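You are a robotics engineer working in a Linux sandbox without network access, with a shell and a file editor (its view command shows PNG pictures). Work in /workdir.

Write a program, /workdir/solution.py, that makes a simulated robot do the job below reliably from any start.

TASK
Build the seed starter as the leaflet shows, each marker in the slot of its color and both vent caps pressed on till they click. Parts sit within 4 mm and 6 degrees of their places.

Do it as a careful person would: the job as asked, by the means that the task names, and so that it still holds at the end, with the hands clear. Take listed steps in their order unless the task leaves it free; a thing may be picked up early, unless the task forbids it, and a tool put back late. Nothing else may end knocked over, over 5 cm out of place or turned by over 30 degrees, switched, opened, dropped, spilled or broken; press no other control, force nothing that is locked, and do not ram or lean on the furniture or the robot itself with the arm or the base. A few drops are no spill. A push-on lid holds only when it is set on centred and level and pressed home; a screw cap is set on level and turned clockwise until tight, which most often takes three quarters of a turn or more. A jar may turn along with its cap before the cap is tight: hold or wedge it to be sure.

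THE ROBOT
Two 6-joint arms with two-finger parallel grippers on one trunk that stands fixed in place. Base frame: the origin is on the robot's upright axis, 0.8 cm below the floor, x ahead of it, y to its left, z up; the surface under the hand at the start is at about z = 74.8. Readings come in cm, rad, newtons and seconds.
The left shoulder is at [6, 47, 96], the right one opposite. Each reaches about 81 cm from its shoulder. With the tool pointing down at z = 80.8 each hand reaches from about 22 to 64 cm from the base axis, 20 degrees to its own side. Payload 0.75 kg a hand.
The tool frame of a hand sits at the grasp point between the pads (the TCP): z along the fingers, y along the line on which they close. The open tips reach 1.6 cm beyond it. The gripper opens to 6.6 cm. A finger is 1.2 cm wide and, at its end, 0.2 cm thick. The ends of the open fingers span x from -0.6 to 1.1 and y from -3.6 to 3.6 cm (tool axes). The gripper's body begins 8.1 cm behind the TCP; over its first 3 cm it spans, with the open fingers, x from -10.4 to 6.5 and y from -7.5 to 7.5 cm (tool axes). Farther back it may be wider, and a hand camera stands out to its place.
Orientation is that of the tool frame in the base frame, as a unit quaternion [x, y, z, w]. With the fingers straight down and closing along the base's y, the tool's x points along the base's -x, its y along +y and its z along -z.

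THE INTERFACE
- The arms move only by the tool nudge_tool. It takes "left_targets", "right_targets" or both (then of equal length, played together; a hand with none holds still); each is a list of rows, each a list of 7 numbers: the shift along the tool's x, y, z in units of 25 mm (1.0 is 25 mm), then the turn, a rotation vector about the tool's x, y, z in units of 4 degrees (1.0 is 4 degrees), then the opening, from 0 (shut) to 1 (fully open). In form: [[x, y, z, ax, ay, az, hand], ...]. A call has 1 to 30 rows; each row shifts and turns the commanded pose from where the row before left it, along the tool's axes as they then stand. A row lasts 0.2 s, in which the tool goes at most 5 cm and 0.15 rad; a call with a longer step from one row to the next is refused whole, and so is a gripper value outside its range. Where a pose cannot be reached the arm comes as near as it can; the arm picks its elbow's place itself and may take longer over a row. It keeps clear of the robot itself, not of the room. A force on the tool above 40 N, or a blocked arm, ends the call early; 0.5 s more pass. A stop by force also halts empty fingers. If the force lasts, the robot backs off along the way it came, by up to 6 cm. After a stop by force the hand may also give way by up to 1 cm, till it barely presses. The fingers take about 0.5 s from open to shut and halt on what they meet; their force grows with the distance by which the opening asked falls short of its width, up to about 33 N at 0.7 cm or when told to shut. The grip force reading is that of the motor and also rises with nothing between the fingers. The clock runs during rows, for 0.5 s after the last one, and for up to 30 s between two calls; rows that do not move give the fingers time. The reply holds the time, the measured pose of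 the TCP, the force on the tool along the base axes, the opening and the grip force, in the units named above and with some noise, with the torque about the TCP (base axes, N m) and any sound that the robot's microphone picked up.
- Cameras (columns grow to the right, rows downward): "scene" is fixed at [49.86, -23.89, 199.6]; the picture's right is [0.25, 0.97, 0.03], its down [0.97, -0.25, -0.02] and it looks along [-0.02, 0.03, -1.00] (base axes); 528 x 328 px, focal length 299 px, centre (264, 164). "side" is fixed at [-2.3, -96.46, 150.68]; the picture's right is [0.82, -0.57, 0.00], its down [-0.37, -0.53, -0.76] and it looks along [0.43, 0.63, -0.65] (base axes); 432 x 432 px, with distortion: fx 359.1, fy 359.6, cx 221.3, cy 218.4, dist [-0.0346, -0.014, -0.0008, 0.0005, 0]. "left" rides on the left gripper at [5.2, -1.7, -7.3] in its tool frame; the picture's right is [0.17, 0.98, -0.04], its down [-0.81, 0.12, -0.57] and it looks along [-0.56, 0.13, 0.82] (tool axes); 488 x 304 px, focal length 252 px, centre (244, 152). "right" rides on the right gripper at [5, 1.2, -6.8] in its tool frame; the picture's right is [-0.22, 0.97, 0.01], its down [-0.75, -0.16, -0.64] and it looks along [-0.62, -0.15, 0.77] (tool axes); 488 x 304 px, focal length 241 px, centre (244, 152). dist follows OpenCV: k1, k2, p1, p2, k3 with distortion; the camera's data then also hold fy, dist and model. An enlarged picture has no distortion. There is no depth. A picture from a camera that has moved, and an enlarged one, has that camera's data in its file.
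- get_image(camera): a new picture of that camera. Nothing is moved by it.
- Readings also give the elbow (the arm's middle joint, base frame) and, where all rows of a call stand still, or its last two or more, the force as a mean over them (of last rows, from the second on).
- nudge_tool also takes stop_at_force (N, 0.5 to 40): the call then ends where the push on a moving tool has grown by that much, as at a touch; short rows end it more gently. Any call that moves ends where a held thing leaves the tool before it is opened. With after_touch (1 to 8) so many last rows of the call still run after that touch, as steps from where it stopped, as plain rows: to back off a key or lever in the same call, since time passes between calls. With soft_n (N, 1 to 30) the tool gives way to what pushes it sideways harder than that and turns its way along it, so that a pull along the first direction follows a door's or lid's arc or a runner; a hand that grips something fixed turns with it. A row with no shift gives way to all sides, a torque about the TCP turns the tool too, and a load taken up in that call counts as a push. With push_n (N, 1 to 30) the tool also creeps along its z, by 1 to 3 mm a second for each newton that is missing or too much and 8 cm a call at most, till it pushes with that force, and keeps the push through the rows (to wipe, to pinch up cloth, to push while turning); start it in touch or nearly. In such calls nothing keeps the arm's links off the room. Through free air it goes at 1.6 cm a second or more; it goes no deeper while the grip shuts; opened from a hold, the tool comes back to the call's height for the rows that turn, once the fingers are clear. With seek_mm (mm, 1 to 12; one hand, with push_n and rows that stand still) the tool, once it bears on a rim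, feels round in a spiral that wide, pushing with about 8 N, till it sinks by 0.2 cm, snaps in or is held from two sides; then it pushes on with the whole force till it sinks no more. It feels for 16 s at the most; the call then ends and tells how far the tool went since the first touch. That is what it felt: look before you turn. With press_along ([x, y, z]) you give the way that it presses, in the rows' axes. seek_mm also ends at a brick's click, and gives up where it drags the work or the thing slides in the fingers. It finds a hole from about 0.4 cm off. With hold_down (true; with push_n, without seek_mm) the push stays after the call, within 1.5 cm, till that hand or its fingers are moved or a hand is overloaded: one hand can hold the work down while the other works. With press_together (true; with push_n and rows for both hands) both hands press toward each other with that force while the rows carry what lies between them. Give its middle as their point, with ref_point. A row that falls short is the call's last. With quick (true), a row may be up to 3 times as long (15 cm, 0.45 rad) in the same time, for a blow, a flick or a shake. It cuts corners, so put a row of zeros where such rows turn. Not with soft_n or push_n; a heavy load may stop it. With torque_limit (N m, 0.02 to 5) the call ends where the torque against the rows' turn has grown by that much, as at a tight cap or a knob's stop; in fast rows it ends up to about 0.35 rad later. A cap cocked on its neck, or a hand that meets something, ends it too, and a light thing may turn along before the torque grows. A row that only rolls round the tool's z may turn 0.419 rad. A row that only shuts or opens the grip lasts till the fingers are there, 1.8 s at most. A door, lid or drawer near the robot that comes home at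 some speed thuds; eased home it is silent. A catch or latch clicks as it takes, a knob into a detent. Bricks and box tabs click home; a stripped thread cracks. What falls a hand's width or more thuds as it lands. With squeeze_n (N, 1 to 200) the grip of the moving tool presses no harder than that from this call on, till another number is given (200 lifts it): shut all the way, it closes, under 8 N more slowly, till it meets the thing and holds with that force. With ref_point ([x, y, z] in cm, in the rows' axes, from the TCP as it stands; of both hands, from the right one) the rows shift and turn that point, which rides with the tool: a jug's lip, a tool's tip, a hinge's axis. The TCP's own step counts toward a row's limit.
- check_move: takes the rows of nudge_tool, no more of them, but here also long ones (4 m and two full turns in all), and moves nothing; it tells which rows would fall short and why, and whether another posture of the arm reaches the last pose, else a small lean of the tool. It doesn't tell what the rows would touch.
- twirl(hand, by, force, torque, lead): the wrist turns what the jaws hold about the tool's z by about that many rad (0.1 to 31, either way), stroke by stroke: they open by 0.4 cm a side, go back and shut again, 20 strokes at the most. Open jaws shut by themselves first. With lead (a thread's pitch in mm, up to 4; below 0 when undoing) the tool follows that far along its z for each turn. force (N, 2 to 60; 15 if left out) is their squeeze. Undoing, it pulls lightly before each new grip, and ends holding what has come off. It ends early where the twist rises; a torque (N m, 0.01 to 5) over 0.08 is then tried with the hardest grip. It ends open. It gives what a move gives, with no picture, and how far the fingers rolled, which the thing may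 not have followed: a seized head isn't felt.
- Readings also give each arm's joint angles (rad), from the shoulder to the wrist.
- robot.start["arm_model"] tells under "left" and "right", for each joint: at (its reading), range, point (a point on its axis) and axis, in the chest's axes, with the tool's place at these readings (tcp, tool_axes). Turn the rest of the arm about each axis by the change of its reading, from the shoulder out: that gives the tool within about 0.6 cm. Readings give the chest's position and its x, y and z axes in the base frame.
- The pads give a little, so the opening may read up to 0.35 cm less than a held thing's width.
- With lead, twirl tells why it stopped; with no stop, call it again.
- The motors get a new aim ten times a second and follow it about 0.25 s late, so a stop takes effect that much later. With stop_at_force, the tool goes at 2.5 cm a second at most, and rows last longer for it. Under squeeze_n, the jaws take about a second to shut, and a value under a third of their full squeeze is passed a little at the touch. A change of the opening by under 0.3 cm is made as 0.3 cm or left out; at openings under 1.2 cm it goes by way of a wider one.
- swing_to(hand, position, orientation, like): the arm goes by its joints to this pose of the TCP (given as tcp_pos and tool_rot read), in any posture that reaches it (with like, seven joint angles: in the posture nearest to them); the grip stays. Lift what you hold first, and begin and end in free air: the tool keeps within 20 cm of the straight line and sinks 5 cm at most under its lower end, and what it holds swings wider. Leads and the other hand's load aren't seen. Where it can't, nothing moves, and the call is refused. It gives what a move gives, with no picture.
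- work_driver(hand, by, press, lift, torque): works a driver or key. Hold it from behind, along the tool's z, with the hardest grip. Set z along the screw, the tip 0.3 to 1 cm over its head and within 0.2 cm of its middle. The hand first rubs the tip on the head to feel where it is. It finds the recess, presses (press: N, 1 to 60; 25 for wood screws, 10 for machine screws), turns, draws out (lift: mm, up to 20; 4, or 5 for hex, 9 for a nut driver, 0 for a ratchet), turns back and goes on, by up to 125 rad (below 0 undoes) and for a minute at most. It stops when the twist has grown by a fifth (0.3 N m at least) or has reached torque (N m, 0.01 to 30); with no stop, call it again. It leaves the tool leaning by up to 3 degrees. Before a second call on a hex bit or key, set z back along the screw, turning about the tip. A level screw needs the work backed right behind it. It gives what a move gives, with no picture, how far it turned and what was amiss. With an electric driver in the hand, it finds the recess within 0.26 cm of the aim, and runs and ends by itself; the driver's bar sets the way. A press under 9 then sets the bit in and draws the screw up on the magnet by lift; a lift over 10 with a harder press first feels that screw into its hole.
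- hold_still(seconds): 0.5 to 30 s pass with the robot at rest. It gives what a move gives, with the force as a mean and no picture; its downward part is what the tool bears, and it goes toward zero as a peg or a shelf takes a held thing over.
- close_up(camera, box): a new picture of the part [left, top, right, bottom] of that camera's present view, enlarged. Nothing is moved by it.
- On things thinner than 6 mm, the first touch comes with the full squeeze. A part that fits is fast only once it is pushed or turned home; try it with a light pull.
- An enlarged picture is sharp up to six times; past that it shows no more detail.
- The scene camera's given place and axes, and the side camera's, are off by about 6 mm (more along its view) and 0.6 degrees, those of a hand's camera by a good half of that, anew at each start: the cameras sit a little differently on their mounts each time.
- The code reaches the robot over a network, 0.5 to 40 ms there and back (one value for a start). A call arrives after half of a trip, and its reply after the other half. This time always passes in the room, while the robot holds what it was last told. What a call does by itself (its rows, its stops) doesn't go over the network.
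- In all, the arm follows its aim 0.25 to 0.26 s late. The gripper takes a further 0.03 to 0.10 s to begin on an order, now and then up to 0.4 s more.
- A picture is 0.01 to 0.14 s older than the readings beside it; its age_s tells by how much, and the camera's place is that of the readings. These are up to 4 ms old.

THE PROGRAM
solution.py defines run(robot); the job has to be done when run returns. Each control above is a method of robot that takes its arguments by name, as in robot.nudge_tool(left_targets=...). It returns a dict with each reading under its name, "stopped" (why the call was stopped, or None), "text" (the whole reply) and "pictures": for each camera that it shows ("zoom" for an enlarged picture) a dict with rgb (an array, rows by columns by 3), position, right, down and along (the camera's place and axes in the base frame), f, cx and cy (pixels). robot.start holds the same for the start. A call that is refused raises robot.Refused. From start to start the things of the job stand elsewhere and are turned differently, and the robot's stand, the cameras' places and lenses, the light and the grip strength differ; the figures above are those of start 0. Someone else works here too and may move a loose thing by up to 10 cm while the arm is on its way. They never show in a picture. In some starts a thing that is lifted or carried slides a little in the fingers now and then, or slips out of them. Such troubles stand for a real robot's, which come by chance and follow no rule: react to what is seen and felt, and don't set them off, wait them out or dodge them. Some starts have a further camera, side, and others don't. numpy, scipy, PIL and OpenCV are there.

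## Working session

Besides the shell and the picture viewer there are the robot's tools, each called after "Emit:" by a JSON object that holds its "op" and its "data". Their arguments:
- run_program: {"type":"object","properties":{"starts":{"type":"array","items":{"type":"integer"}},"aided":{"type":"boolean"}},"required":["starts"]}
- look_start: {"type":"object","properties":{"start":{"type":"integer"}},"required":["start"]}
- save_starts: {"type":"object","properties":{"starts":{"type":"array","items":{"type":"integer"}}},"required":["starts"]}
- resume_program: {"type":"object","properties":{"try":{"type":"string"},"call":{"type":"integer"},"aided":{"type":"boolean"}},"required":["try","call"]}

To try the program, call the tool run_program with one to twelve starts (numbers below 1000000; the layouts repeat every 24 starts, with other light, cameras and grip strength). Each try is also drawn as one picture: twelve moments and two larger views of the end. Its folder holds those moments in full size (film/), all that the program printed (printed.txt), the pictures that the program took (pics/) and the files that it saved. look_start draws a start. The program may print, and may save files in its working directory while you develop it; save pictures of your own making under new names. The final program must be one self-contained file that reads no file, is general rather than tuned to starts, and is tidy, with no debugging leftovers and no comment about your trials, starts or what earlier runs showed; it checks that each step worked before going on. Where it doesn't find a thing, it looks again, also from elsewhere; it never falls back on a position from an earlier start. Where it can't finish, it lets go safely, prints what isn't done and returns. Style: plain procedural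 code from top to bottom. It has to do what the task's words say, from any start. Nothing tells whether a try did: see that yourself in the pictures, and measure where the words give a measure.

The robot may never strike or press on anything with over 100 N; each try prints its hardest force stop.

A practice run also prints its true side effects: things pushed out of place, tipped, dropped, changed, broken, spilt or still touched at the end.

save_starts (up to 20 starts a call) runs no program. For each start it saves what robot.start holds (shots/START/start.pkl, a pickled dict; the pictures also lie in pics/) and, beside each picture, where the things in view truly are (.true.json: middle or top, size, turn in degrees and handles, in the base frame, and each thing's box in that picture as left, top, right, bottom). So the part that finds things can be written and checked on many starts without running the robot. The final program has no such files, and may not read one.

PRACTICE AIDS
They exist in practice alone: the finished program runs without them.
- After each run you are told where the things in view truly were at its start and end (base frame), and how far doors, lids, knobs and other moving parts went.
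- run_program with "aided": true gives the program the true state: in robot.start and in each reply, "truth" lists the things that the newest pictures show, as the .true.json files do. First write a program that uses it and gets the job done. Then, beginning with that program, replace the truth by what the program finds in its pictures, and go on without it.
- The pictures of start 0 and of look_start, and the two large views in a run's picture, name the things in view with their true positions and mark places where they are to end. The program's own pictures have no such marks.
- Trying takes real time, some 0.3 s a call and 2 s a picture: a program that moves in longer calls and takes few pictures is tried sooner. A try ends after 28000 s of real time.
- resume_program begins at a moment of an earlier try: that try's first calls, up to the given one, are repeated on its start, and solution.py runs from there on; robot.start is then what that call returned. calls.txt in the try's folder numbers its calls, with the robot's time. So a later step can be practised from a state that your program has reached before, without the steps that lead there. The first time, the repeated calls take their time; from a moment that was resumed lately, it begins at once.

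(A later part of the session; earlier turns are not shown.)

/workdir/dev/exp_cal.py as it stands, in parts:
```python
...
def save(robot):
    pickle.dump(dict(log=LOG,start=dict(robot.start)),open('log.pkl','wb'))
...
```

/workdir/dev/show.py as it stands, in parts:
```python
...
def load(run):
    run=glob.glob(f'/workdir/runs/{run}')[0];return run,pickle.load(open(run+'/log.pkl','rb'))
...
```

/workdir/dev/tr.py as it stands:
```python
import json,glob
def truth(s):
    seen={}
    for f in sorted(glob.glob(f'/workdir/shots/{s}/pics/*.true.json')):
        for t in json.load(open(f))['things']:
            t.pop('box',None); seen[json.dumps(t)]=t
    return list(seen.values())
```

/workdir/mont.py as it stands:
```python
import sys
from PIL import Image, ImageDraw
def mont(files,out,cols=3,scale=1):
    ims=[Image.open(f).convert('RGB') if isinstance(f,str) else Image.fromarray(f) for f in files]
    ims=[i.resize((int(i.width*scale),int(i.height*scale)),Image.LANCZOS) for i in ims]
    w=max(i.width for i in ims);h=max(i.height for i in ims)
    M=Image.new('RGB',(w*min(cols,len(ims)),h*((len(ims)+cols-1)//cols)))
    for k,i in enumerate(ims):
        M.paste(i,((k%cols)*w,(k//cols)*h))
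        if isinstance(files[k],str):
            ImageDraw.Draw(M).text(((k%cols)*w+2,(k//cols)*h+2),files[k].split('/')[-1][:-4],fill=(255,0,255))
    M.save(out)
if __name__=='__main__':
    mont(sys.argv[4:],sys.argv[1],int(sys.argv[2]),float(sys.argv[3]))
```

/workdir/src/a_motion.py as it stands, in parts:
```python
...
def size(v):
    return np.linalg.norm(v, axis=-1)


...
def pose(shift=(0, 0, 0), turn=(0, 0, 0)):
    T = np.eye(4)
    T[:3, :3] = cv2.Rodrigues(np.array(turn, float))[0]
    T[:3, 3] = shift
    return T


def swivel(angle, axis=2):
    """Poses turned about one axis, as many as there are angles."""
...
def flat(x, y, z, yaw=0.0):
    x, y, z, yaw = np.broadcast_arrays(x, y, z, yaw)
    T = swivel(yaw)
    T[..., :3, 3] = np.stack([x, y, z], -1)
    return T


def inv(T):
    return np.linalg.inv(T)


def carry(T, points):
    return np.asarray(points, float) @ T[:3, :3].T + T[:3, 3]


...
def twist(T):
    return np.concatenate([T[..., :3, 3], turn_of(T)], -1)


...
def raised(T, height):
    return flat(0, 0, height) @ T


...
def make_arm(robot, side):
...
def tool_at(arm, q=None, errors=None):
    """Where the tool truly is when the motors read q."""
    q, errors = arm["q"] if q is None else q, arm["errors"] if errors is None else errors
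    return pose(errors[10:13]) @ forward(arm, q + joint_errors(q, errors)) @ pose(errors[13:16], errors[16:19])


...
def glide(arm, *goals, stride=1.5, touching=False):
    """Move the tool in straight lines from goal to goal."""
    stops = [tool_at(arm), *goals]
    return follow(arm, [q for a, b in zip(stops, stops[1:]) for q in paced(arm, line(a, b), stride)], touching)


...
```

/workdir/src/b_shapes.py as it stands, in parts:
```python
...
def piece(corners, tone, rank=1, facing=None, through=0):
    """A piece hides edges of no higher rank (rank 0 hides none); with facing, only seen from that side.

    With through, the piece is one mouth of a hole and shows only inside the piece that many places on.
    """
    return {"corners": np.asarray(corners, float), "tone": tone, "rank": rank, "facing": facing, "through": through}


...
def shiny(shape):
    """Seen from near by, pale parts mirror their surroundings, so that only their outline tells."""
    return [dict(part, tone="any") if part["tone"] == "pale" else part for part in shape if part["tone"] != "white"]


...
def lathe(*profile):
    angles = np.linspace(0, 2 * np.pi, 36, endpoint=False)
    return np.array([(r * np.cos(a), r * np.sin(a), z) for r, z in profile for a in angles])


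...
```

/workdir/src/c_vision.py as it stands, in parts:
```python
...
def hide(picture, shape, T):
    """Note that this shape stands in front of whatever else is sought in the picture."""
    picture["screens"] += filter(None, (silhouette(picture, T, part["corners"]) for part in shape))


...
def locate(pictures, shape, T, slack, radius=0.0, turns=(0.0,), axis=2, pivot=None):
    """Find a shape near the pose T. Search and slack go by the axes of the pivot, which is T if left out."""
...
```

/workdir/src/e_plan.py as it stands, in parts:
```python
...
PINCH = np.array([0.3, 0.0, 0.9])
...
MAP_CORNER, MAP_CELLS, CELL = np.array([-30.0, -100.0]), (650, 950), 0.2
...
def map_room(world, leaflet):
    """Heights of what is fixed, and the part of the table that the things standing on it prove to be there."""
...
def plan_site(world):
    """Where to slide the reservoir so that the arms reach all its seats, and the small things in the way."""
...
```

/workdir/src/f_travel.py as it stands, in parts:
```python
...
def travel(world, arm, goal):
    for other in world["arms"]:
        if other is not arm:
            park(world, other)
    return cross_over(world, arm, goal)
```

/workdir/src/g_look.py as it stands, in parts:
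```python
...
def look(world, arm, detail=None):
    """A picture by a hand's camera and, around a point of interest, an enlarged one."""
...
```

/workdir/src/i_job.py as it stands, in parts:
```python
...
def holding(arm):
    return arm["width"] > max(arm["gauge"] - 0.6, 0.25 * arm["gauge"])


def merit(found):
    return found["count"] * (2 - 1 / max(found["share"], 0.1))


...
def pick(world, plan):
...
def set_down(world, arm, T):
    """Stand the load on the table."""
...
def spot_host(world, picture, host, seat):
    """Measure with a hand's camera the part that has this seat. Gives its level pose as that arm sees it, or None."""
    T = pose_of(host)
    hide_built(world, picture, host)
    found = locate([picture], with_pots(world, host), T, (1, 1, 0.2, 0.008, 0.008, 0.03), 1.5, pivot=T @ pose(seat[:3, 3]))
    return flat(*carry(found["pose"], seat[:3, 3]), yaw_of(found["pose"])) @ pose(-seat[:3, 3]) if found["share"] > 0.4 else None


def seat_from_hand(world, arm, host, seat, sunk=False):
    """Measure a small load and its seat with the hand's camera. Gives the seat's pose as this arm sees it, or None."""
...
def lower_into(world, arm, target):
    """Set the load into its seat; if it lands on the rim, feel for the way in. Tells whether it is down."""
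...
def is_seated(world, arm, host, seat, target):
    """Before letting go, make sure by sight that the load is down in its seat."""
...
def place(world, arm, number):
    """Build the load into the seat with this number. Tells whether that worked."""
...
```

```bash
cd /workdir && W=120 ./t 030_8 "PICK cap" 26; W=120 ./t 030_10 "^76. PICK cap" 8; grep -h "SURVEY [0-9]* [a-z]" runs/030_start*/trace.txt runs/02[5-9]_start*/trace.txt | cut -c1-150
```

```text
794 PICK cap left [33 27] lean .13 w 2.95 to 1
796 fit#808 spot .67 38 [.03 -.18 .02] [0 0 0]
798 fit#809 spot .98 44 [0 .01 -.02] [0 0 0]
802 picked width 2.81
804 fit#810 load 1.00 38 [.02 -.01 -.03] [-.8 1.1 0]
807 fit#813 SLID .42 36 [.02 .1 .15] [-8.2 18.8 .4]
807 fit#814 spot_host .90 77 [-.08 .08 -.21] [-.1 0 -.2]
807 fit#815 hand .69 100 [-.01 -.02 .03] [0 0 0]
810 fit#817 SLID .86 91 [.05 -.06 -.17] [9.6 -18.5 .2]
810 fit#818 spot_host .93 83 [.04 -.12 -.29] [-.2 -.2 .7]
810 fit#819 hand .74 71 [-.03 -.03 .03] [0 0 0]
813 fit#820 load .35 31 [0 0 0] [0 0 0]
814 fit#822 recheck .79 88 [.07 -.02 0] [0 0 -.6]
814 place FAILED
816 fit#823 load .92 35 [.01 0 -.01] [.4 -.8 0]
823 set_down ok
836 SURVEY 22
836 PICK cap left [38 17] lean .13 w 2.95 to 1
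838 fit#825 spot .00 0 [-.37 -2.04 0] [0 0 0]
838 PICK FAILED width 4.71
851 SURVEY 22 cap(48,14)
851 PICK cap left [48 14] lean .13 w 2.95 to 1
853 fit#826 spot .64 37 [.01 -.06 .01] [0 0 0]
855 fit#827 spot 1.00 46 [-.03 .02 -.02] [0 0 0]
857 picked width 2.81
859 fit#828 load 1.00 38 [-.01 -.01 -.01] [.8 .1 0]
769 PICK cap left [44 11] lean .25 w 3.00 to 0
772 fit#614 spot .00 0 [-1.55 -1.35 0] [0 0 0]
772 PICK FAILED width 4.82
784 SURVEY 22 cap(52,6)
784 PICK cap left [52 6] lean .38 w 3.00 to 0
786 fit#615 spot .71 39 [.1 -.12 -.06] [0 0 0]
789 fit#616 spot .96 44 [0 .05 .03] [0 0 0]
793 picked width 2.91
784 SURVEY 22 cap(52,6)
67 SURVEY 22 dome(69,-31)
184 SURVEY 22 deck(54,36) leg(53,11 lying)
69 SURVEY 22 red(33,-42) yellow(35,-35) lime(31,-50) orange(29,-53) pink(32,-46) blue(34,-38)
80 SURVEY 22 yellow(36,-31) orange(35,-34)
116 SURVEY 22 reservoir(38,2)
840 SURVEY 21 reservoir(38,2) leg(37,14) leg(33,-9) leg(40,-10) leg(44,12) deck(38,2) pot(41,-6) pot(42,1) pot(43,8) pot(36,9)
851 SURVEY 22 cap(48,14)
106 SURVEY 22 reservoir(58,5)
169 SURVEY 22 reservoir(57,4) leg(47,4) leg(49,-3) red(37,-40) yellow(33,-29) lime(40,-48) orange(34,-33) pink(38,-44) blue(35,-37) leg(39,-40 lying)
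93 SURVEY 22 red(33,-42) yellow(36,-31) lime(31,-50) orange(35,-34) pink(32,-46) blue(34,-38)
262 SURVEY 20 pot(29,7) pot(35,35)
107 SURVEY 22 reservoir(38,2)
69 SURVEY 22 red(33,-42) yellow(36,-31) lime(31,-50) orange(35,-34) pink(32,-46) blue(34,-38)
591 SURVEY 22 cap(37,7)
655 SURVEY 22 leg(34,-5) blue(36,-0)
434 SURVEY 22 lime(30,-50) pink(31,-46)
68 SURVEY 22 red(31,-29) yellow(35,-16) lime(28,-37) orange(34,-21) pink(29,-33) blue(32,-25)
389 SURVEY 22 pot(59,17)
456 SURVEY 22 pot(35,16)
575 SURVEY 22 pot(28,19 lying)
593 SURVEY 22 pot(29,18 lying)
273 SURVEY 22 reservoir(45,-4) leg(53,3) leg(56,-3) deck(45,-4) pot(52,-5) pot(46,-7) pot(50,2) pot(44,-1) orange(49,5) pink(43,2) red(54,-8) yellow(4
386 SURVEY 22 leg(54,3) leg(56,-3) pot(53,-5) red(54,-8) yellow(48,-10)
684 SURVEY 22 reservoir(46,-2) leg(54,5) leg(56,-1) leg(35,-2) leg(38,-9) deck(46,-2) pot(53,-2) pot(47,-5) pot(41,-7) pot(50,4) pot(44,2) pot(38,-1) 
```

```bash
cd /workdir && cp -r src bak/src6 && ./ed <<'E'
ed('b','''[piece(lathe((2.37, 0.0)), "bright", 0, through=1), piece(lathe((2.37, 0.5)), "bright", 0, through=-1)]''',
'''[piece(lathe((2.37, 0.0)), "any", 0, through=1), piece(lathe((2.37, 0.5)), "any", 0, through=-1)]''')
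ed('i',('def holding(arm):','def merit'),'''def holding(arm, give=0.6):
    return arm["width"] > max(arm["gauge"] - give, 0.25 * arm["gauge"])


''',
('def inspect_load','def relax'),'''def inspect_load(world, arm, pictures, sunk=False):
    """Measure how the load sits in the fingers; from then on it hides what lies behind it in these pictures."""
    tool, shape = tool_at(arm), shiny((showing if sunk else shape_of)(world, arm["load"]))
    pinch, slack = tool @ pose(PINCH), np.array([0.08, 0.025, 0.06, 0.012, 0.05, 0.012])
    found = locate(pictures, shape, tool @ arm["hold"], slack, pivot=pinch)
    if arm["load"]["kind"] != "marker":
        slid = locate(pictures, shape, tool @ arm["hold"], 5 * slack, 1.2, np.arange(-0.4, 0.41, 0.05), 1, pinch)
        found = slid if slid["share"] > 0.65 and slid["count"] * slid["share"] > 1.4 * found["count"] * found["share"] else found
    elif not sunk:
        swung = [locate(pictures, shape, pinch @ swivel(turn, 1) @ pose(-PINCH) @ arm["hold"], slack, pivot=pinch) for turn in np.arange(-0.56, 0.6, 0.08)]
        found = max([found] + [other for other in swung if merit(other) > 1.05 * merit(found) + 2], key=merit)
    if found["share"] > 0.4:
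        arm["hold"] = inv(tool) @ found["pose"]
    for picture in pictures:
        hide(picture, shape, tool @ arm["hold"])


''',
'''    if not (travel(world, arm, raised(T, 1.5) @ inv(arm["hold"])) and inspect_load(world, arm, look(world, arm))):
        return False
''','''    if not (travel(world, arm, raised(T, 1.5) @ inv(arm["hold"])) and holding(arm, np.inf)):
        return False
    inspect_load(world, arm, look(world, arm))
''',
'''    T = spot_host(world, wide, host, seat) if inspect_load(world, arm, [wide, near], sunk) or sunk else None
''','''    inspect_load(world, arm, [wide, near], sunk)
    T = spot_host(world, wide, host, seat)
''',
'''    if not inspect_load(world, arm, look(world, arm)):
        return None
    held,''','''    inspect_load(world, arm, look(world, arm))
    held,''',
'''    else:
        target = seat_from_hand(world, arm, host, seat, sunk=True)''','''    if kind == "marker":
        target = seat_from_hand(world, arm, host, seat, sunk=True)''',
'''        if lower_into(world, arm, target @ flat(x, y, 0)) and is_seated(world, arm, host, seat, target):''',
'''        if (lower_into(world, arm, target @ flat(x, y, 0)) and is_seated(world, arm, host, seat, target)) or not holding(arm):''',
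'''    if not holding(arm):
        arm["load"] = None
    if arm["load"]:''','''    if not holding(arm, np.inf):
        arm["load"] = None
    if arm["load"]:''',
('    done = (pick(world, plan)','    if not done:'),'''    done = pick(world, plan) and glide(arm, raised(tool_at(arm), 2.6), stride=0.9)
    if done:
        inspect_load(world, arm, look(world, arm))
        done = set_down(world, arm, plan["place"]) if plan["number"] is None else place(world, arm, plan["number"])
''')
E
cat dev/p1.py; W=130 ./t 030_1 "^18. PICK leg" 22
```

```text
from dims import *
import time
class R:pass
for s in map(int,sys.argv[1:]):
    t0=time.time();w,items,L=pickle.load(open(f'/workdir/dev/sv{s}.pkl','rb'));r=R();r.start=pickle.load(open(f'/workdir/shots/{s%24}/start.pkl','rb'))
    w.update(things=items,arms=[make_arm(r,h) for h in('left','right')],reserved=np.zeros(MAP_CELLS,np.uint8));map_room(w,L)
    p=plan_site(w);res=items[0];txt='%d %.0fs '%(s%24,time.time()-t0)
    if p:
        txt+='%s>%s %s[%s] '%(twist(res['pose'])[:2].round(),np.r_[p['way'][-1][:2,3],np.degrees(yaw_of(inv(res['pose'])@p['way'][-1]))].round(),p['arm']['side'][0],''.join(t['kind'][0] for t in p['blocking']))
        for T in p['way']:paint(w['reserved'],carry(T,block(15,11.5,[0])),1)
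        for t in p['blocking']:
            q=plan_relay(w,t,[raised(p['way'][-1],8)])
            if np.isfinite(q['cost']):t['pose']=q['place']
            else:txt+='STUCK '
        res['pose']=p['way'][-1]
    for kind in SEATS:
        nums=list(range(len(SEATS[kind][1])));txt+=kind[:2]+':'
        for _ in range(14):
            if not nums:break
            q=plan_next(w,kind,nums)
            if q is None:
                t=loose(w,kind)[0];G=grips_for(w,kind);m=height_maps(w,t);H=pose_of(all_of(w,SEATS[kind][0])[0])
                txt+='\n  FAIL %s %s %s'%([round(size(t['pose'][:2,3]-a['shoulder'][:2])) for a in w['arms']],(np.argwhere(np.isfinite(cost_table(w,m,G,[t['pose']],1.8,3)[0].min(-1)))-[0,6]).tolist(),(np.argwhere(np.isfinite(cost_table(w,m,G,[H@seat_poses(w,kind)[nums[0]]],.8,3)[0].min(-1)))-[0,6]).tolist()[:6]);break
            t=q['thing'];txt+='%s%d'%(q['arm']['side'][0].upper(),round((np.pi-tilt_of(q['grip']))/.125))+'x'*int(kind[0]=='d' and q['width']>3)
            if q['number'] is None:t['pose']=q['place'];txt+='~'
            else:t['host']=all_of(w,SEATS[kind][0])[0];t['seat']=inv(pose_of(t['host']))@q['place'];nums.remove(q['number'])
        txt+=' '
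    print(txt.replace('.','').replace('R0','r').replace('L0','l'),'%.0fs'%(time.time()-t0),flush=True)
```

```bash
cd /workdir && ./mk && cat dev/s3.py dev/dims.py | head -60; cd dev; (python3 s3.py $(seq 24 35) > /tmp/s3a.txt 2>&1 &) ; python3 s3.py $(seq 36 47) > /tmp/s3b.txt 2>&1; sleep 10; cat /tmp/s3a.txt /tmp/s3b.txt | cut -c1-170
```

```text
from dims import *
from tr import truth
import time
M=pickle.load(open('/workdir/dev/M.pkl','rb'));ims=[];OUT={}
for s in map(int,sys.argv[1:]):
    t0=time.time();v=make_picture(M[s]);T=truth(s%24);contrast_maps(v)
    w=dict(table=T[0]['foot_top_z'][0],scale=1.,unsure=1)
    w['scale']=find_scale(w,v)
    items=[];free=np.ones_like(v['table']);sc=w['scale'];txt=''
    for th in(dict(kind='reservoir'),dict(kind='deck',colours=COLOURS),dict(kind='dome')):
        r=find_dome(w,v,free) if th['kind']=='dome' else find_frame(w,v,th);r=r or (print('NOT FOUND',th) or dict(pose=flat(80,-40,75),share=0));th['pose']=r['pose'];items.append(th);txt+=' %.2f'%r['share']
        free&=cv2.dilate(covered(v,[l*sc for l in LUMPS[th['kind']]],r['pose']),np.ones((7,7)))==0
    free&=v['table'];L=find_leaflet(w,v,free);free&=cv2.fillPoly(np.zeros(free.shape,np.uint8),[np.int32(project(v,L))],1)==0
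    pots=find_small(w,v,free,v['clay'],[dict(kind='pot')],2.5)
    for p in pots[:6]:free&=covered(v,[l*sc for l in LUMPS['pot']],p['pose'])==0
    R,h=find_rack(w,v,free,COLOURS)
    items+=[dict(kind='marker',colour=c,pose=R@flat((k[0]-2.5)*RACK_PITCH*sc,0,.8*sc)) for c,k in h.items()]
    free&=covered(v,[block(13,1,[0,6.4])*sc],R)==0
    sm=find_small(w,v,free,v['pale'],[dict(kind='leg'),dict(kind='cap')],1.2)
    legs=[x for x in sm if x['kind']=='leg'];caps=[x for x in sm if x['kind']=='cap']
    f=lambda l,n:' '.join('%d%s'%(100*x['score'],'L'*int(tilt_of(x['pose'])>1))+'|'*(i==n-1) for i,x in enumerate(l[:n+1]))
    print(s,'s%.3f'%(sc/T[0]['size'][0]*26),txt,'P',f(pots,6),'L',f(legs,4),'C',f(caps,2),''.join(c[0] for c in sorted(h,key=lambda c:h[c][0])),[int(100*k[1]) for k in h.values()],'%.0fs'%(time.time()-t0))
    pickle.dump(pots+sm,open(f'/tmp/c{s}.pkl','wb'))
    items+=pots[:6]+legs[:4]+caps[:2]
    im=v['rgb'].astype(np.uint8);im[~v['table']]//=2
    for th in items:
        for p in trace(v,shape_of(w,th),th['pose'],3)[1]:cv2.circle(im,tuple(p.round().astype(int).tolist()),2,(255,0,255),-1)
    cv2.polylines(im,[np.int32(project(v,L))],True,(0,0,255),4)
    Image.fromarray(im).save(f'/workdir/pics/sv{s}.png');pickle.dump((w,items+[dict(kind='rack',pose=R)],L),open(f'/workdir/dev/sv{s}.pkl','wb'))
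import os;os.environ['OMP_NUM_THREADS']=os.environ['OPENBLAS_NUM_THREADS']='1'
import sys,glob,json,pickle;sys.path[:0]=['/workdir/dev','/workdir']
for _f in sorted(glob.glob('/workdir/src/[a-y]_*.py')): exec(compile(open(_f).read(),_f,'exec'))
from PIL import Image
from mont import mont
np.set_printoptions(precision=3,suppress=True,linewidth=170)
def loadpic(f):
    d=json.load(open(f[:-3]+'json'));d['rgb']=np.array(Image.open(f).convert('RGB'));return make_picture(d)
def scaled(shape,s): return [dict(p,corners=p['corners']*s) for p in shape]
def draw(pic,items,k=1):
    im=cv2.resize(pic['rgb'].astype(np.uint8),None,fx=k,fy=k,interpolation=cv2.INTER_CUBIC)
    for shape,T in items:
        for p in trace(pic,shape,T,4/k)[1]:
            u,v=((p+.5)*k-.5).round().astype(int);im[v,u]=(255,0,255)
    return im
def refine(build,g,free,views,s,slack=(2,2,2,.1,.1,.1),rounds=(8,5,3,2),sig=.3,anchor=None):
    """views: list of [pictures, T, scale?]"""
    g=dict(g);g0=np.array([g[k] for k in free])
    for reach in rounds:
        obs=[]
        for v in views:
            sv=v[2] if len(v)>2 else s
            shape=scaled(build(g),sv);r=fit(v[0],shape,v[1],slack,(reach,),guess=anchor);v[1]=r['pose'];o=[]
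            for pic in v[0]:
                P,px,n,pc=trace(pic,shape,v[1])
                if not len(P):continue
                gap,fall=find_edges(pic,shape,px,n,pc,reach+1);ok=fall>.07;e=px+gap[:,None]*n
                o+=[(pic,i,e[ok&(pc==i)]) for i in set(pc[ok])]
            obs.append(o)
        def res(v,o,gg,d):
            shape=scaled(build(gg),v[2] if len(v)>2 else s) if not isinstance(gg,list) else gg
24 s1.008  0.97 0.93 0.87 P 81 78 77 77 75 74| L 99 99 99 98| 43L C 70 67| lprboy [80, 74, 83, 71, 63, 88] 13s
25 s1.011  0.90 0.90 1.00 P 66 62 61 59 57 55| L 97 97 88 87| 32L C 76 64| lprboy [74, 76, 81, 82, 58, 91] 12s
26 s1.000  0.96 0.90 0.98 P 70 69 65 62 61 58| L 95 95 92 79| 68L C 68 68| lprboy [88, 82, 85, 81, 75, 93] 12s
27 s1.000  0.91 0.87 0.98 P 70 62 59 56 50 49| L 94 91 91 80| 39L C 74 68| lprboy [87, 83, 82, 78, 75, 92] 12s
28 s0.992  0.89 0.91 0.97 P 66 66 59 57 57 56| L 96 96 95 93| 43 C 79 76| pbrloy [78, 74, 83, 67, 54, 92] 12s
29 s1.004  0.93 0.88 0.98 P 63 62 62 61 60 56| L 96 93 93 92| 35 C 65 63| lprboy [87, 88, 76, 79, 57, 85] 12s
30 s0.996  0.95 0.94 0.77 P 72 71 67 63 57 56| L 90 87 83 81| 42L C 51 45| lprboy [77, 58, 69, 39, 58, 76] 13s
31 s1.003  0.98 0.95 0.98 P 69 69 67 64 62 60| L 97 94 94 89| 33 C 71 58| lprboy [78, 50, 76, 52, 66, 78] 13s
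32 s1.013  0.96 0.92 0.96 P 72 69 65 60 59 58| L 92 90 88 84| 43L C 64 57| lprboy [92, 88, 88, 81, 77, 96] 12s
33 s1.007  0.94 0.91 0.96 P 68 67 66 66 66 62| L 93 91 85 85| 33L C 71 63| lprboy [75, 76, 86, 68, 67, 90] 13s
34 s0.998  0.92 0.90 0.95 P 65 63 61 60 60 53| L 97 95 88 65| 38 C 70 54| lprboy [83, 90, 90, 87, 69, 95] 12s
35 s0.997  0.85 0.89 0.93 P 67 63 60 59 57 57| L 97 96 96 96| 64L C 66 63| lopbry [80, 87, 84, 76, 67, 89] 12s
36 s0.996  0.90 0.92 0.98 P 68 61 61 61 58 55| L 98 96 90 78| 32 C 69 68| lprboy [84, 76, 80, 79, 71, 93] 12s
37 s0.996  0.97 0.92 0.99 P 74 73 68 67 67 66| L 96 95 93 88| 37 C 80 69| 30 lprboy [77, 85, 88, 80, 75, 92] 12s
38 s0.996  0.97 0.93 0.93 P 70 64 61 60 59 53| L 94 91 81 74| 54L C 76 60| lprboy [90, 51, 85, 72, 67, 94] 12s
39 s0.996  0.94 0.81 0.91 P 63 63 62 55 55 53| L 97 86 84 77| 68L C 67 48| lpyrbo [80, 71, 80, 74, 57, 88] 11s
40 s0.992  0.96 0.95 0.94 P 68 58 58 57 57 56| L 96 96 95 83| 36 C 67 60| lprboy [90, 82, 83, 56, 74, 91] 13s
41 s1.005  0.94 0.78 0.96 P 78 65 62 54 45 44| L 90 85 81 72| 43L C 74 64| lprboy [62, 41, 66, 57, 54, 83] 12s
42 s1.003  0.97 0.74 0.90 P 66 66 64 59 58 58| L 96 94 88 85| 44 C 75 50| lprboy [82, 86, 86, 84, 73, 95] 11s
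43 s0.994  0.97 0.96 0.96 P 74 72 71 71 67 63| L 98 93 89 87| 41 C 74 71| lprboy [85, 67, 80, 64, 68, 85] 12s
44 s1.004  0.92 0.88 0.95 P 74 65 65 65 59 58| L 88 87 87 80| 38 C 71 49| plrboy [86, 94, 84, 89, 61, 92] 12s
45 s0.995  0.92 0.90 0.89 P 72 62 61 59 53 49| L 99 93 86 77| 39 C 77 70| lprboy [92, 80, 73, 76, 61, 91] 12s
46 s1.004  0.95 0.96 0.98 P 72 68 67 64 64 62| L 95 93 91 82| 35 C 77 66| lprboy [89, 83, 89, 75, 71, 84] 13s
47 s1.010  0.95 0.87 0.90 P 74 70 67 67 63 61| L 92 90 81 64| 31 C 67 61| lprboy [75, 85, 85, 66, 67, 93] 12s
```

```bash
cd /workdir/dev; (python3 p1.py $(seq 24 35) > /tmp/p1a.txt 2>&1 &) ; python3 p1.py $(seq 36 47) > /tmp/p1b.txt 2>&1; sleep 20; cat /tmp/p1a.txt /tmp/p1b.txt | cut -c1-200
```

```text
0 3s [ 51 -17]>[41 -7 -0] r[ppp] le:R3rR1R2 de:L5x po:L4L2L2R1L1R1 ma:R3R1R1R1R1R1 do:r ca:L3R1  8s
1 3s [56 -1]>[45 -1 46] r[lc] le:R6R5R1R2 de:L3x po:L5L3L2L2L1L1 ma:R5R3R3R1R1R1 do:R2 ca:R1L2  8s
2 2s [ 45 -10]>[43 -8 11] r[] le:R3R1R2R1 de:L5 po:R3L3L3R3L2R1 ma:R3R1R1R1R1R1 do:R1 ca:R2R1  6s
3 2s [44 -0]>[ 42  -2 -23] r[] le:R4R2R2
  FAIL [74, 75] [] [[0, -6], [0, -5], [0, -4], [0, -3], [0, -2], [0, -1]] de:L2 po:L3L2L2L1R1L1 ma:R4R3R2R1R1R1 do:R5 ca:R5
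  FAIL [69, 75] [] [[0, -6], [0, -5], [0, -4], [0, -3], [0, 3], [0, 4]]  7s
4 3s [57  0]>[44  6 57] l[pplcc] le:R2L1R2
  FAIL [76, 41] [[1, -6], [1, -5], [1, -4], [1, -3], [1, -2], [1, -1], [1, 0], [1, 1], [1, 2], [1, 3], [1, 4], [1, 5], [1, 6], [1, 7], [1, 8], [1, 9]] [[0, -6], [0, -5], [0, -4], [0, -3], [0, -2], [0,
  FAIL [84, 43] [[1, -6], [1, -5], [1, -4], [1, -3], [1, -2], [1, -1], [1, 0], [1, 1], [1, 2], [1, 3], [1, 4], [1, 5], [1, 6], [1, 7], [1, 8], [1, 9]] [[0, -6], [0, -5], [0, -4], [0, -3], [0, -2], [0,
5 3s [57  6]>[45  6 46] l[plc] le:R2R2L2
  FAIL [77, 67] [[1, 4]] [[0, -6], [0, -5], [0, -4], [0, -3], [0, -2], [0, -1]] de:l po:R2L1L2llL1 ma:R5R5R3R2R1R7 do:R5x~R4 ca:L1R2  8s
6 2s [46  4]>[ 40   1 -11] l[] le:L5R5rr de:L3 po:L4L2L1L2L1L1 ma:R4R4R2R1R1R2 do:R2 ca:L7L1  6s
7 2s [54  4]>[43  4  0] l[plcc] le:R5R1R3L2 de:L1 po:L6L1L1L2lL1 ma:R5R4R3R2R1
  FAIL [80, 47] [[1, -6], [1, -5], [1, -4], [1, -3], [1, -2], [1, -1], [1, 0], [1, 1], [1, 2], [1, 3], [1, 4], [1, 5], [1, 6], [1, 7], [1, 8], [1, 9]] [[0, -6], [0, -5], [0, -4], [0, -3], [0, -2], [0,
8 3s [49  2]>[37 -1 11] r[p] le:R7R7R1R3 de:L3 po:R1L2L1L1L2L1 ma:R3R2R1R1R1R1 do:R1 ca:L1R2  7s
9 2s [50  4]>[ 42   1 -11] l[c] le:R5L5rR3 de:L1 po:L3L1L2L1L1
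  FAIL [76, 80] [] [[0, -5], [0, -4], [0, -3], [0, 3], [0, 4], [0, 5]] ma:R6R3R3R1R1R1 do:R7 ca:R4R1  7s
10 4s [53 -7]>[ 42  -8 -69] r[c] le:R1L2R1R2 de:L4 po:R6R5L2R3R2L1 ma:R4R2R2R1R1R1 do:R2 ca:R2R1  8s
11 2s [44 -4]>[41 -2 23] l[] le:L7R4R2R2 de:L2x po:L3L3L3L1L1L1 ma:R4R2R2R1R1R1 do:R2 ca:R4r  6s
12 2s [43  3]>[ 39   3 -23] r[] le:L5R2L2R2 de:L3x po:L2L1L1L2L1L2 ma:R4R4R2R1R2R1 do:R2 ca:L5L1  6s
13 2s [ 40 -14]>[ 34 -11  11] r[c] le:R3R1R2R2 de:L4 po:R4L3R3L2R2L1 ma:R2R1R1R1R1R1 do:R1 ca:L3R2  6s
14 1s le:R3rR1R2 de:
  FAIL [65, 83] [[0, 13], [0, 14], [0, 19], [0, 20]] [[1, -5], [1, -4], [1, -3], [1, -2], [1, -1], [1, 0]] po:L5L4L4L3L2L2 ma:R1~L1R1~L1R1~L2
  FAIL [93, 29] [[1, -6], [1, -5], [1, -4], [1, -3], [1, -2], [1, -1], [1, 0], [1, 1], [1, 2], [1, 3], [1, 4], [1, 5], [1, 6], [1, 7]] [] do:
  FAIL [113, 45] [[1, -6], [1, -5], [1, -4], [1, -3], [1, -2], [1, -1], [1, 0], [1, 1], [1, 2], [1, 3], [1, 4], [1, 5], [1, 6], [1, 7], [1, 8], [1, 9], [1, 12], [1, 13], [1, 14], [1, 15], [1, 16], [1,
15 2s [47 -4]>[ 44  -1 -23] r[] le:R5L2R1R2 de:L2x po:L2L3R2L2L2L1 ma:R5R3R3R1R1R1 do:R2 ca:L2
  FAIL [68, 75] [] [[0, -6], [0, -5], [0, -4], [0, -3], [0, 3], [0, 4]]  7s
16 2s [49 -4]>[ 46  -6 -11] r[c] le:R3R1R1
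  FAIL [74, 75] [] [[0, -6], [0, -5], [0, -4], [0, -3], [0, -2], [0, -1]] de:L5 po:R4L3L3L1R1R1 ma:R5R3R1R1R1R1 do:R1 ca:L2R1  6s
17 3s [48  6]>[37  3 80] l[pp] le:R4L3R2R2 de:L1 po:L2R1llL1L1 ma:R4R3R2R1R1R1 do:R3 ca:R4R1  8s
18 3s [48 -6]>[ 44  -6 -34] r[p] le:R7L3R2R2 de:L6x po:R5L4L4L2R1R1 ma:R3R2R1R1R1R1 do:R1 ca:L5L3  7s
19 3s le:R2R3R2R1 de:
  FAIL [71, 88] [] [[1, -6], [1, -5], [1, -4], [1, -3], [1, -2], [1, -1]] po:L5L4L3
  FAIL [55, 59] [[0, -6], [0, -5], [0, -4], [0, -3], [0, -2], [0, -1], [0, 0], [0, 1], [0, 2], [0, 3], [0, 4], [0, 5], [0, 6], [0, 7], [0, 8], [0, 9], [1, -6], [1, -5], [1, -4], [1, -3], [1, -2], [1, 
  FAIL [97, 27] [[1, -6], [1, -5], [1, -4], [1, -3], [1, -2], [1, -1], [1, 0], [1, 1], [1, 2], [1, 3], [1, 4], [1, 5], [1, 6]] [] do:
  FAIL [111, 46] [[1, -6], [1, -4], [1, -3], [1, -2], [1, -1], [1, 0], [1, 1], [1, 2], [1, 3], [1, 4], [1, 6], [1, 10], [1, 11], [1, 12], [1, 13], [1, 14], [1, 15], [1, 16], [1, 17], [1, 18], [1, 19],
20 2s [53 -3]>[ 44  -2 -11] r[lc] le:R4L3rR1 de:L2x po:L4L3L2L2L1L1 ma:R6R4R2R2R1R1 do:R6x ca:R4R2  7s
21 3s [44 -3]>[ 41  -4 -11] r[l] le:R4R3R2R1 de:L3 po:L3L3R2L2L2L1 ma:R3R2R1R1R1R1 do:R1 ca:R1L1  7s
22 2s [47 -8]>[42 -8  0] l[] le:R3R1R1R2 de:L4x po:L5R4L4L3L3L1 ma:R4R2R1R1R1R1 do:R4 ca:L3R2  6s
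23 3s [49 -6]>[ 38  -3 -23] r[pl] le:R4R1R2R3 de:L3x po:L4L3L3L1L1L1 ma:R3R1R1R1R1R1 do:R2x ca:L3R1  7s
```

```bash
cd /workdir && python3 - <<'E'
from PIL import Image,ImageDraw
import pickle,numpy as np
L=[27,33,39,40,38,43,28,29]
W,H=780,400
im=Image.new('RGB',(2*W,4*H))
for k,s in enumerate(L):
    a=Image.open(f'pics/sv{s}.png').resize((W,H),Image.LANCZOS);d=ImageDraw.Draw(a);d.text((5,5),str(s-24),fill='red',font_size=24)
    for y in(47,-47):
        for r in (55,70):
            cx,cy=(y+86)*5,(6-12)*5;d.ellipse([cx-5*r,cy-5*r,cx+5*r,cy+5*r],outline='cyan')
    im.paste(a,(k%2*W,k//2*H))
im.save('pics/a.png')
m=pickle.load(open('shots/0/start.pkl','rb'))['arm_model']['right']
print(np.round(m['range'],2).tolist(),np.round(m['at'],2));p=np.array(m['point'])[[1,3,5]];print(np.linalg.norm(np.diff(np.vstack([p,m['tcp']]),axis=0),axis=1))
E
```

```text
[[-3.05, 3.05], [-1.82, 1.22], [0.0, 0.0], [0.03, 3.11], [-3.05, 3.05], [-1.83, 2.2], [-3.05, 3.05]] [0.58 0.07 0.   1.49 0.   1.61 0.57]
[30.58459253 29.99536798 19.97450875]
```

View /workdir/pics/a.png

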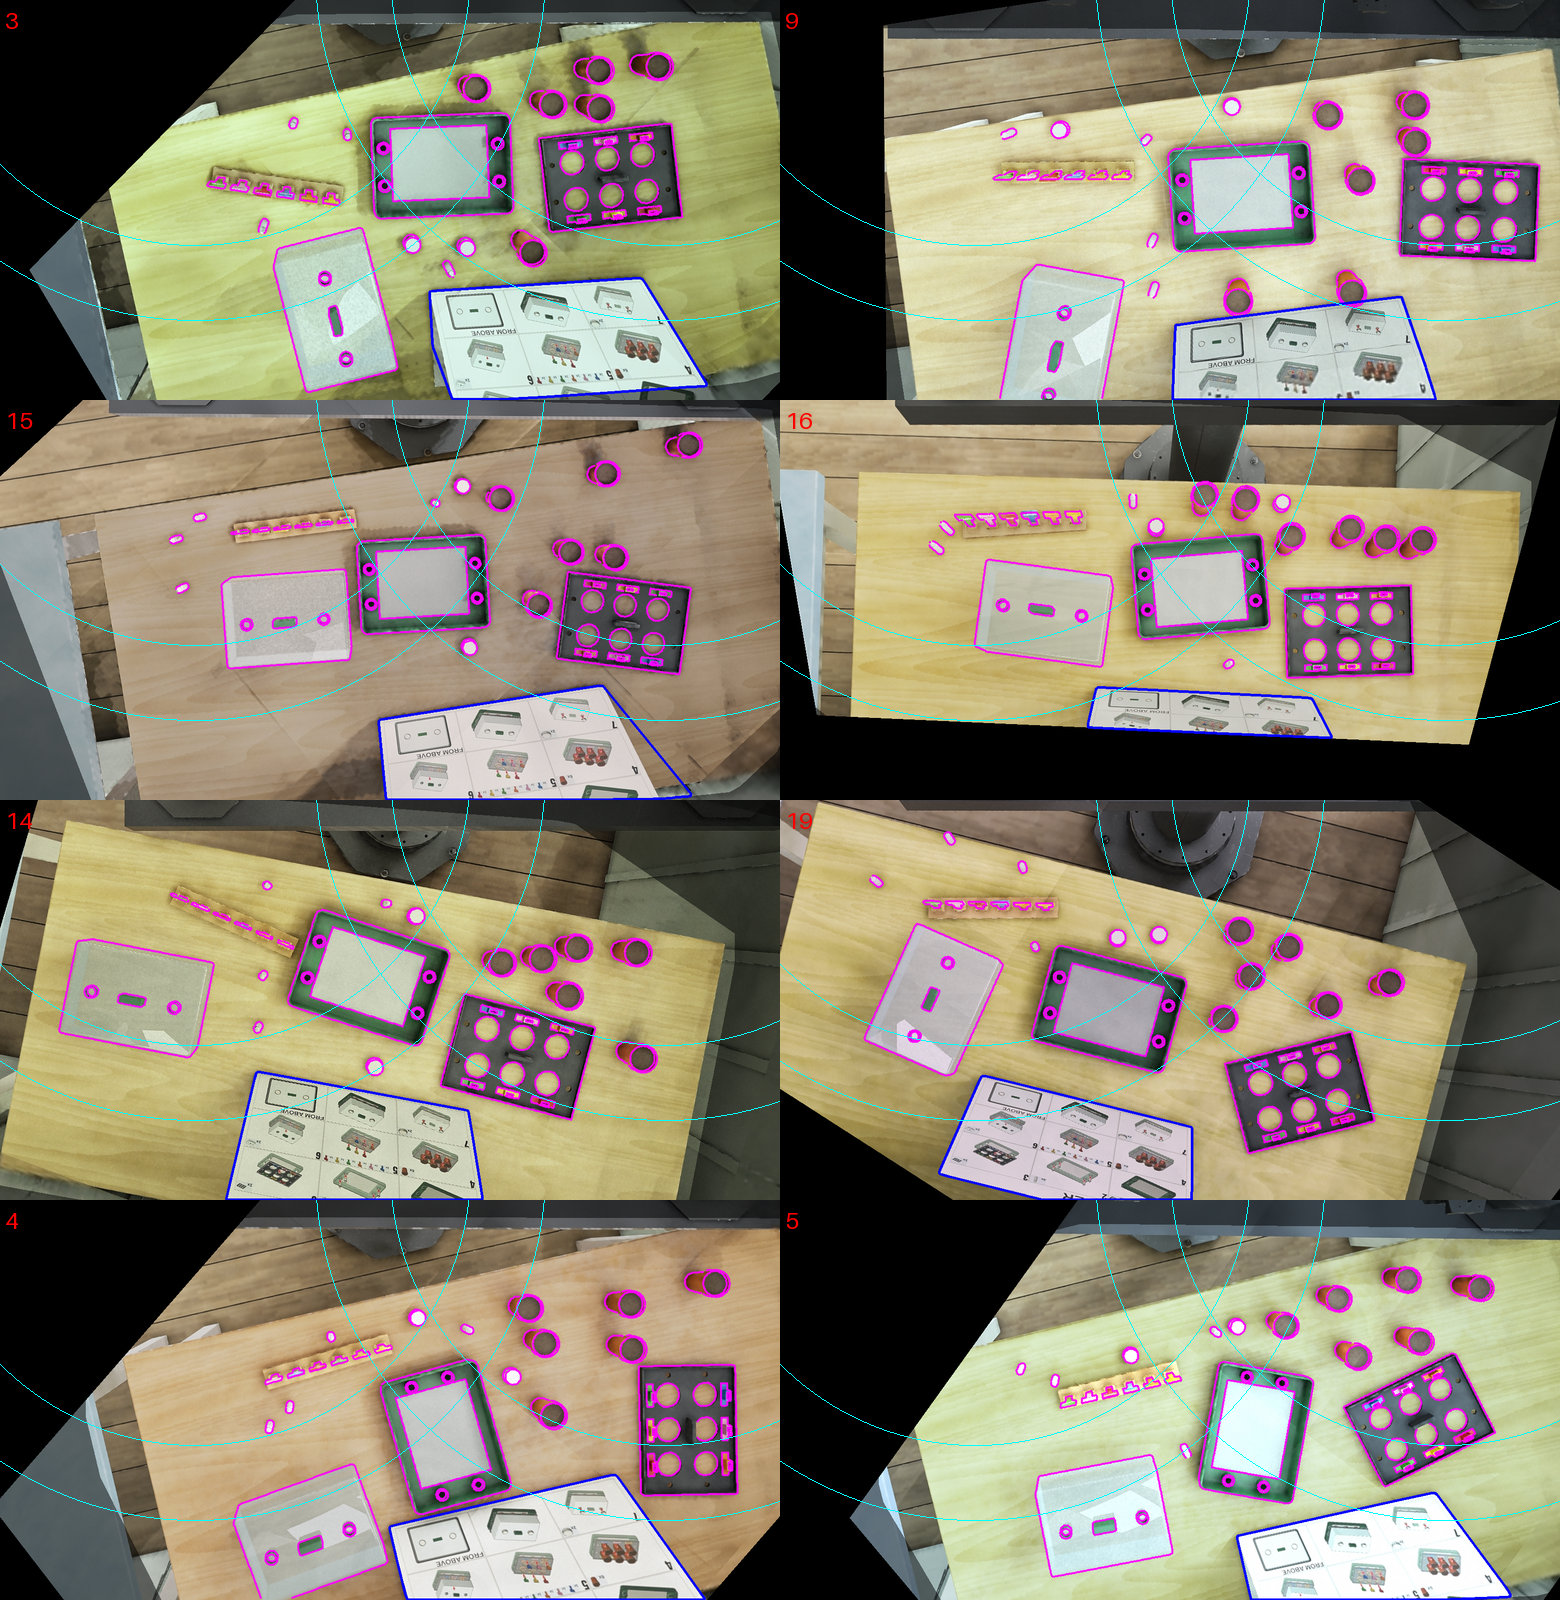

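```bash
cd /workdir/dev; cat > p2.py <<'E'
from dims import *
class R:pass
def W(s):
    w,items,L=pickle.load(open(f'/workdir/dev/sv{s}.pkl','rb'));r=R();r.start=pickle.load(open(f'/workdir/shots/{s%24}/start.pkl','rb'))
    w.update(things=items,arms=[make_arm(r,h) for h in('left','right')],reserved=np.zeros(MAP_CELLS,np.uint8),site=np.full(2,np.inf),leaflet=L,decoys=[]);map_room(w,L);return w
E
python3 - <<'E'
from p2 import *
import dims
for s in (38,43,31,28):
    w=W(s);bc=dims.building_cost
    def f(world,sites):
        c=bc(world,sites);o=np.argsort(c)[:6];print(s,len(sites),twist(w['things'][0]['pose'])[[0,1,5]],[(twist(sites[i])[[0,1,5]].round(1).tolist(),round(c[i],1).item()) for i in o], c[size((sites-w['things'][0]['pose']).reshape(len(sites),-1)).argmin()]);return c
    dims.building_cost=f;p=plan_site(w);dims.building_cost=bc
    print('   ',p and twist(p['way'][-1])[[0,1,5]])
E
python3 - <<'E'
import pickle,numpy as np,sys
sys.path.insert(0,'/workdir/dev')
from dims import *
P=[]
for s in range(24):
    st=pickle.load(open(f'/workdir/shots/{s}/start.pkl','rb'))
    for h in('left','right'):
        T=pose(st[h+'_tcp_pos'],Rotation.from_quat(st[h+'_tool_rot']).as_rotvec());P.append(carry(inv(T),st['pictures'][h]['position']))
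print(np.min(P,0),np.max(P,0))
E
```

```text
38 75 [ 46.373 -14.35    1.256] [([40.4, -9.9, 1.5], 18.1), ([41.9, -9.9, 1.3], 18.8), ([41.9, -9.9, 1.5], 18.9), ([40.4, -11.4, 1.5], 18.9), ([41.9, -11.4, 1.3], 19.6), ([43.4, -9.9, 1.1], 19.6)] 22.998573305337224
    None
43 2061 [ 52.857 -21.799   1.311] [([40.9, -8.3, 1.3], 17.3), ([40.9, -9.8, 1.3], 17.4), ([40.9, -11.3, 1.3], 17.7), ([39.4, -12.8, 1.3], 17.7), ([42.4, -6.8, 1.3], 17.8), ([42.4, -9.8, 1.5], 17.9)] 22.056888933873523
    None
31 783 [53.538  3.957  1.576] [([43.0, 4.0, 1.6], 40.4), ([44.5, 4.0, 1.6], 42.5), ([43.0, 5.5, 1.6], 43.3), ([46.0, 4.0, 1.6], 46.2), ([44.5, 4.0, 1.4], 46.9), ([44.5, 5.5, 1.4], 48.0)] 134.00911884591898
    [43.038  3.957  1.576]
28 2542 [57.299  0.023  0.274] [([43.8, 6.0, 1.3], 20.2), ([45.3, 6.0, 1.1], 20.6), ([45.3, 4.5, 1.3], 20.8), ([46.8, 4.5, 1.1], 22.6), ([49.8, 3.0, 1.1], 25.4), ([48.3, 4.5, 1.1], 28.7)] 105.86784121762251
    [43.799  6.023  1.274]
[ 4.426 -2.054 -7.366] [ 5.638  1.759 -6.635]
```

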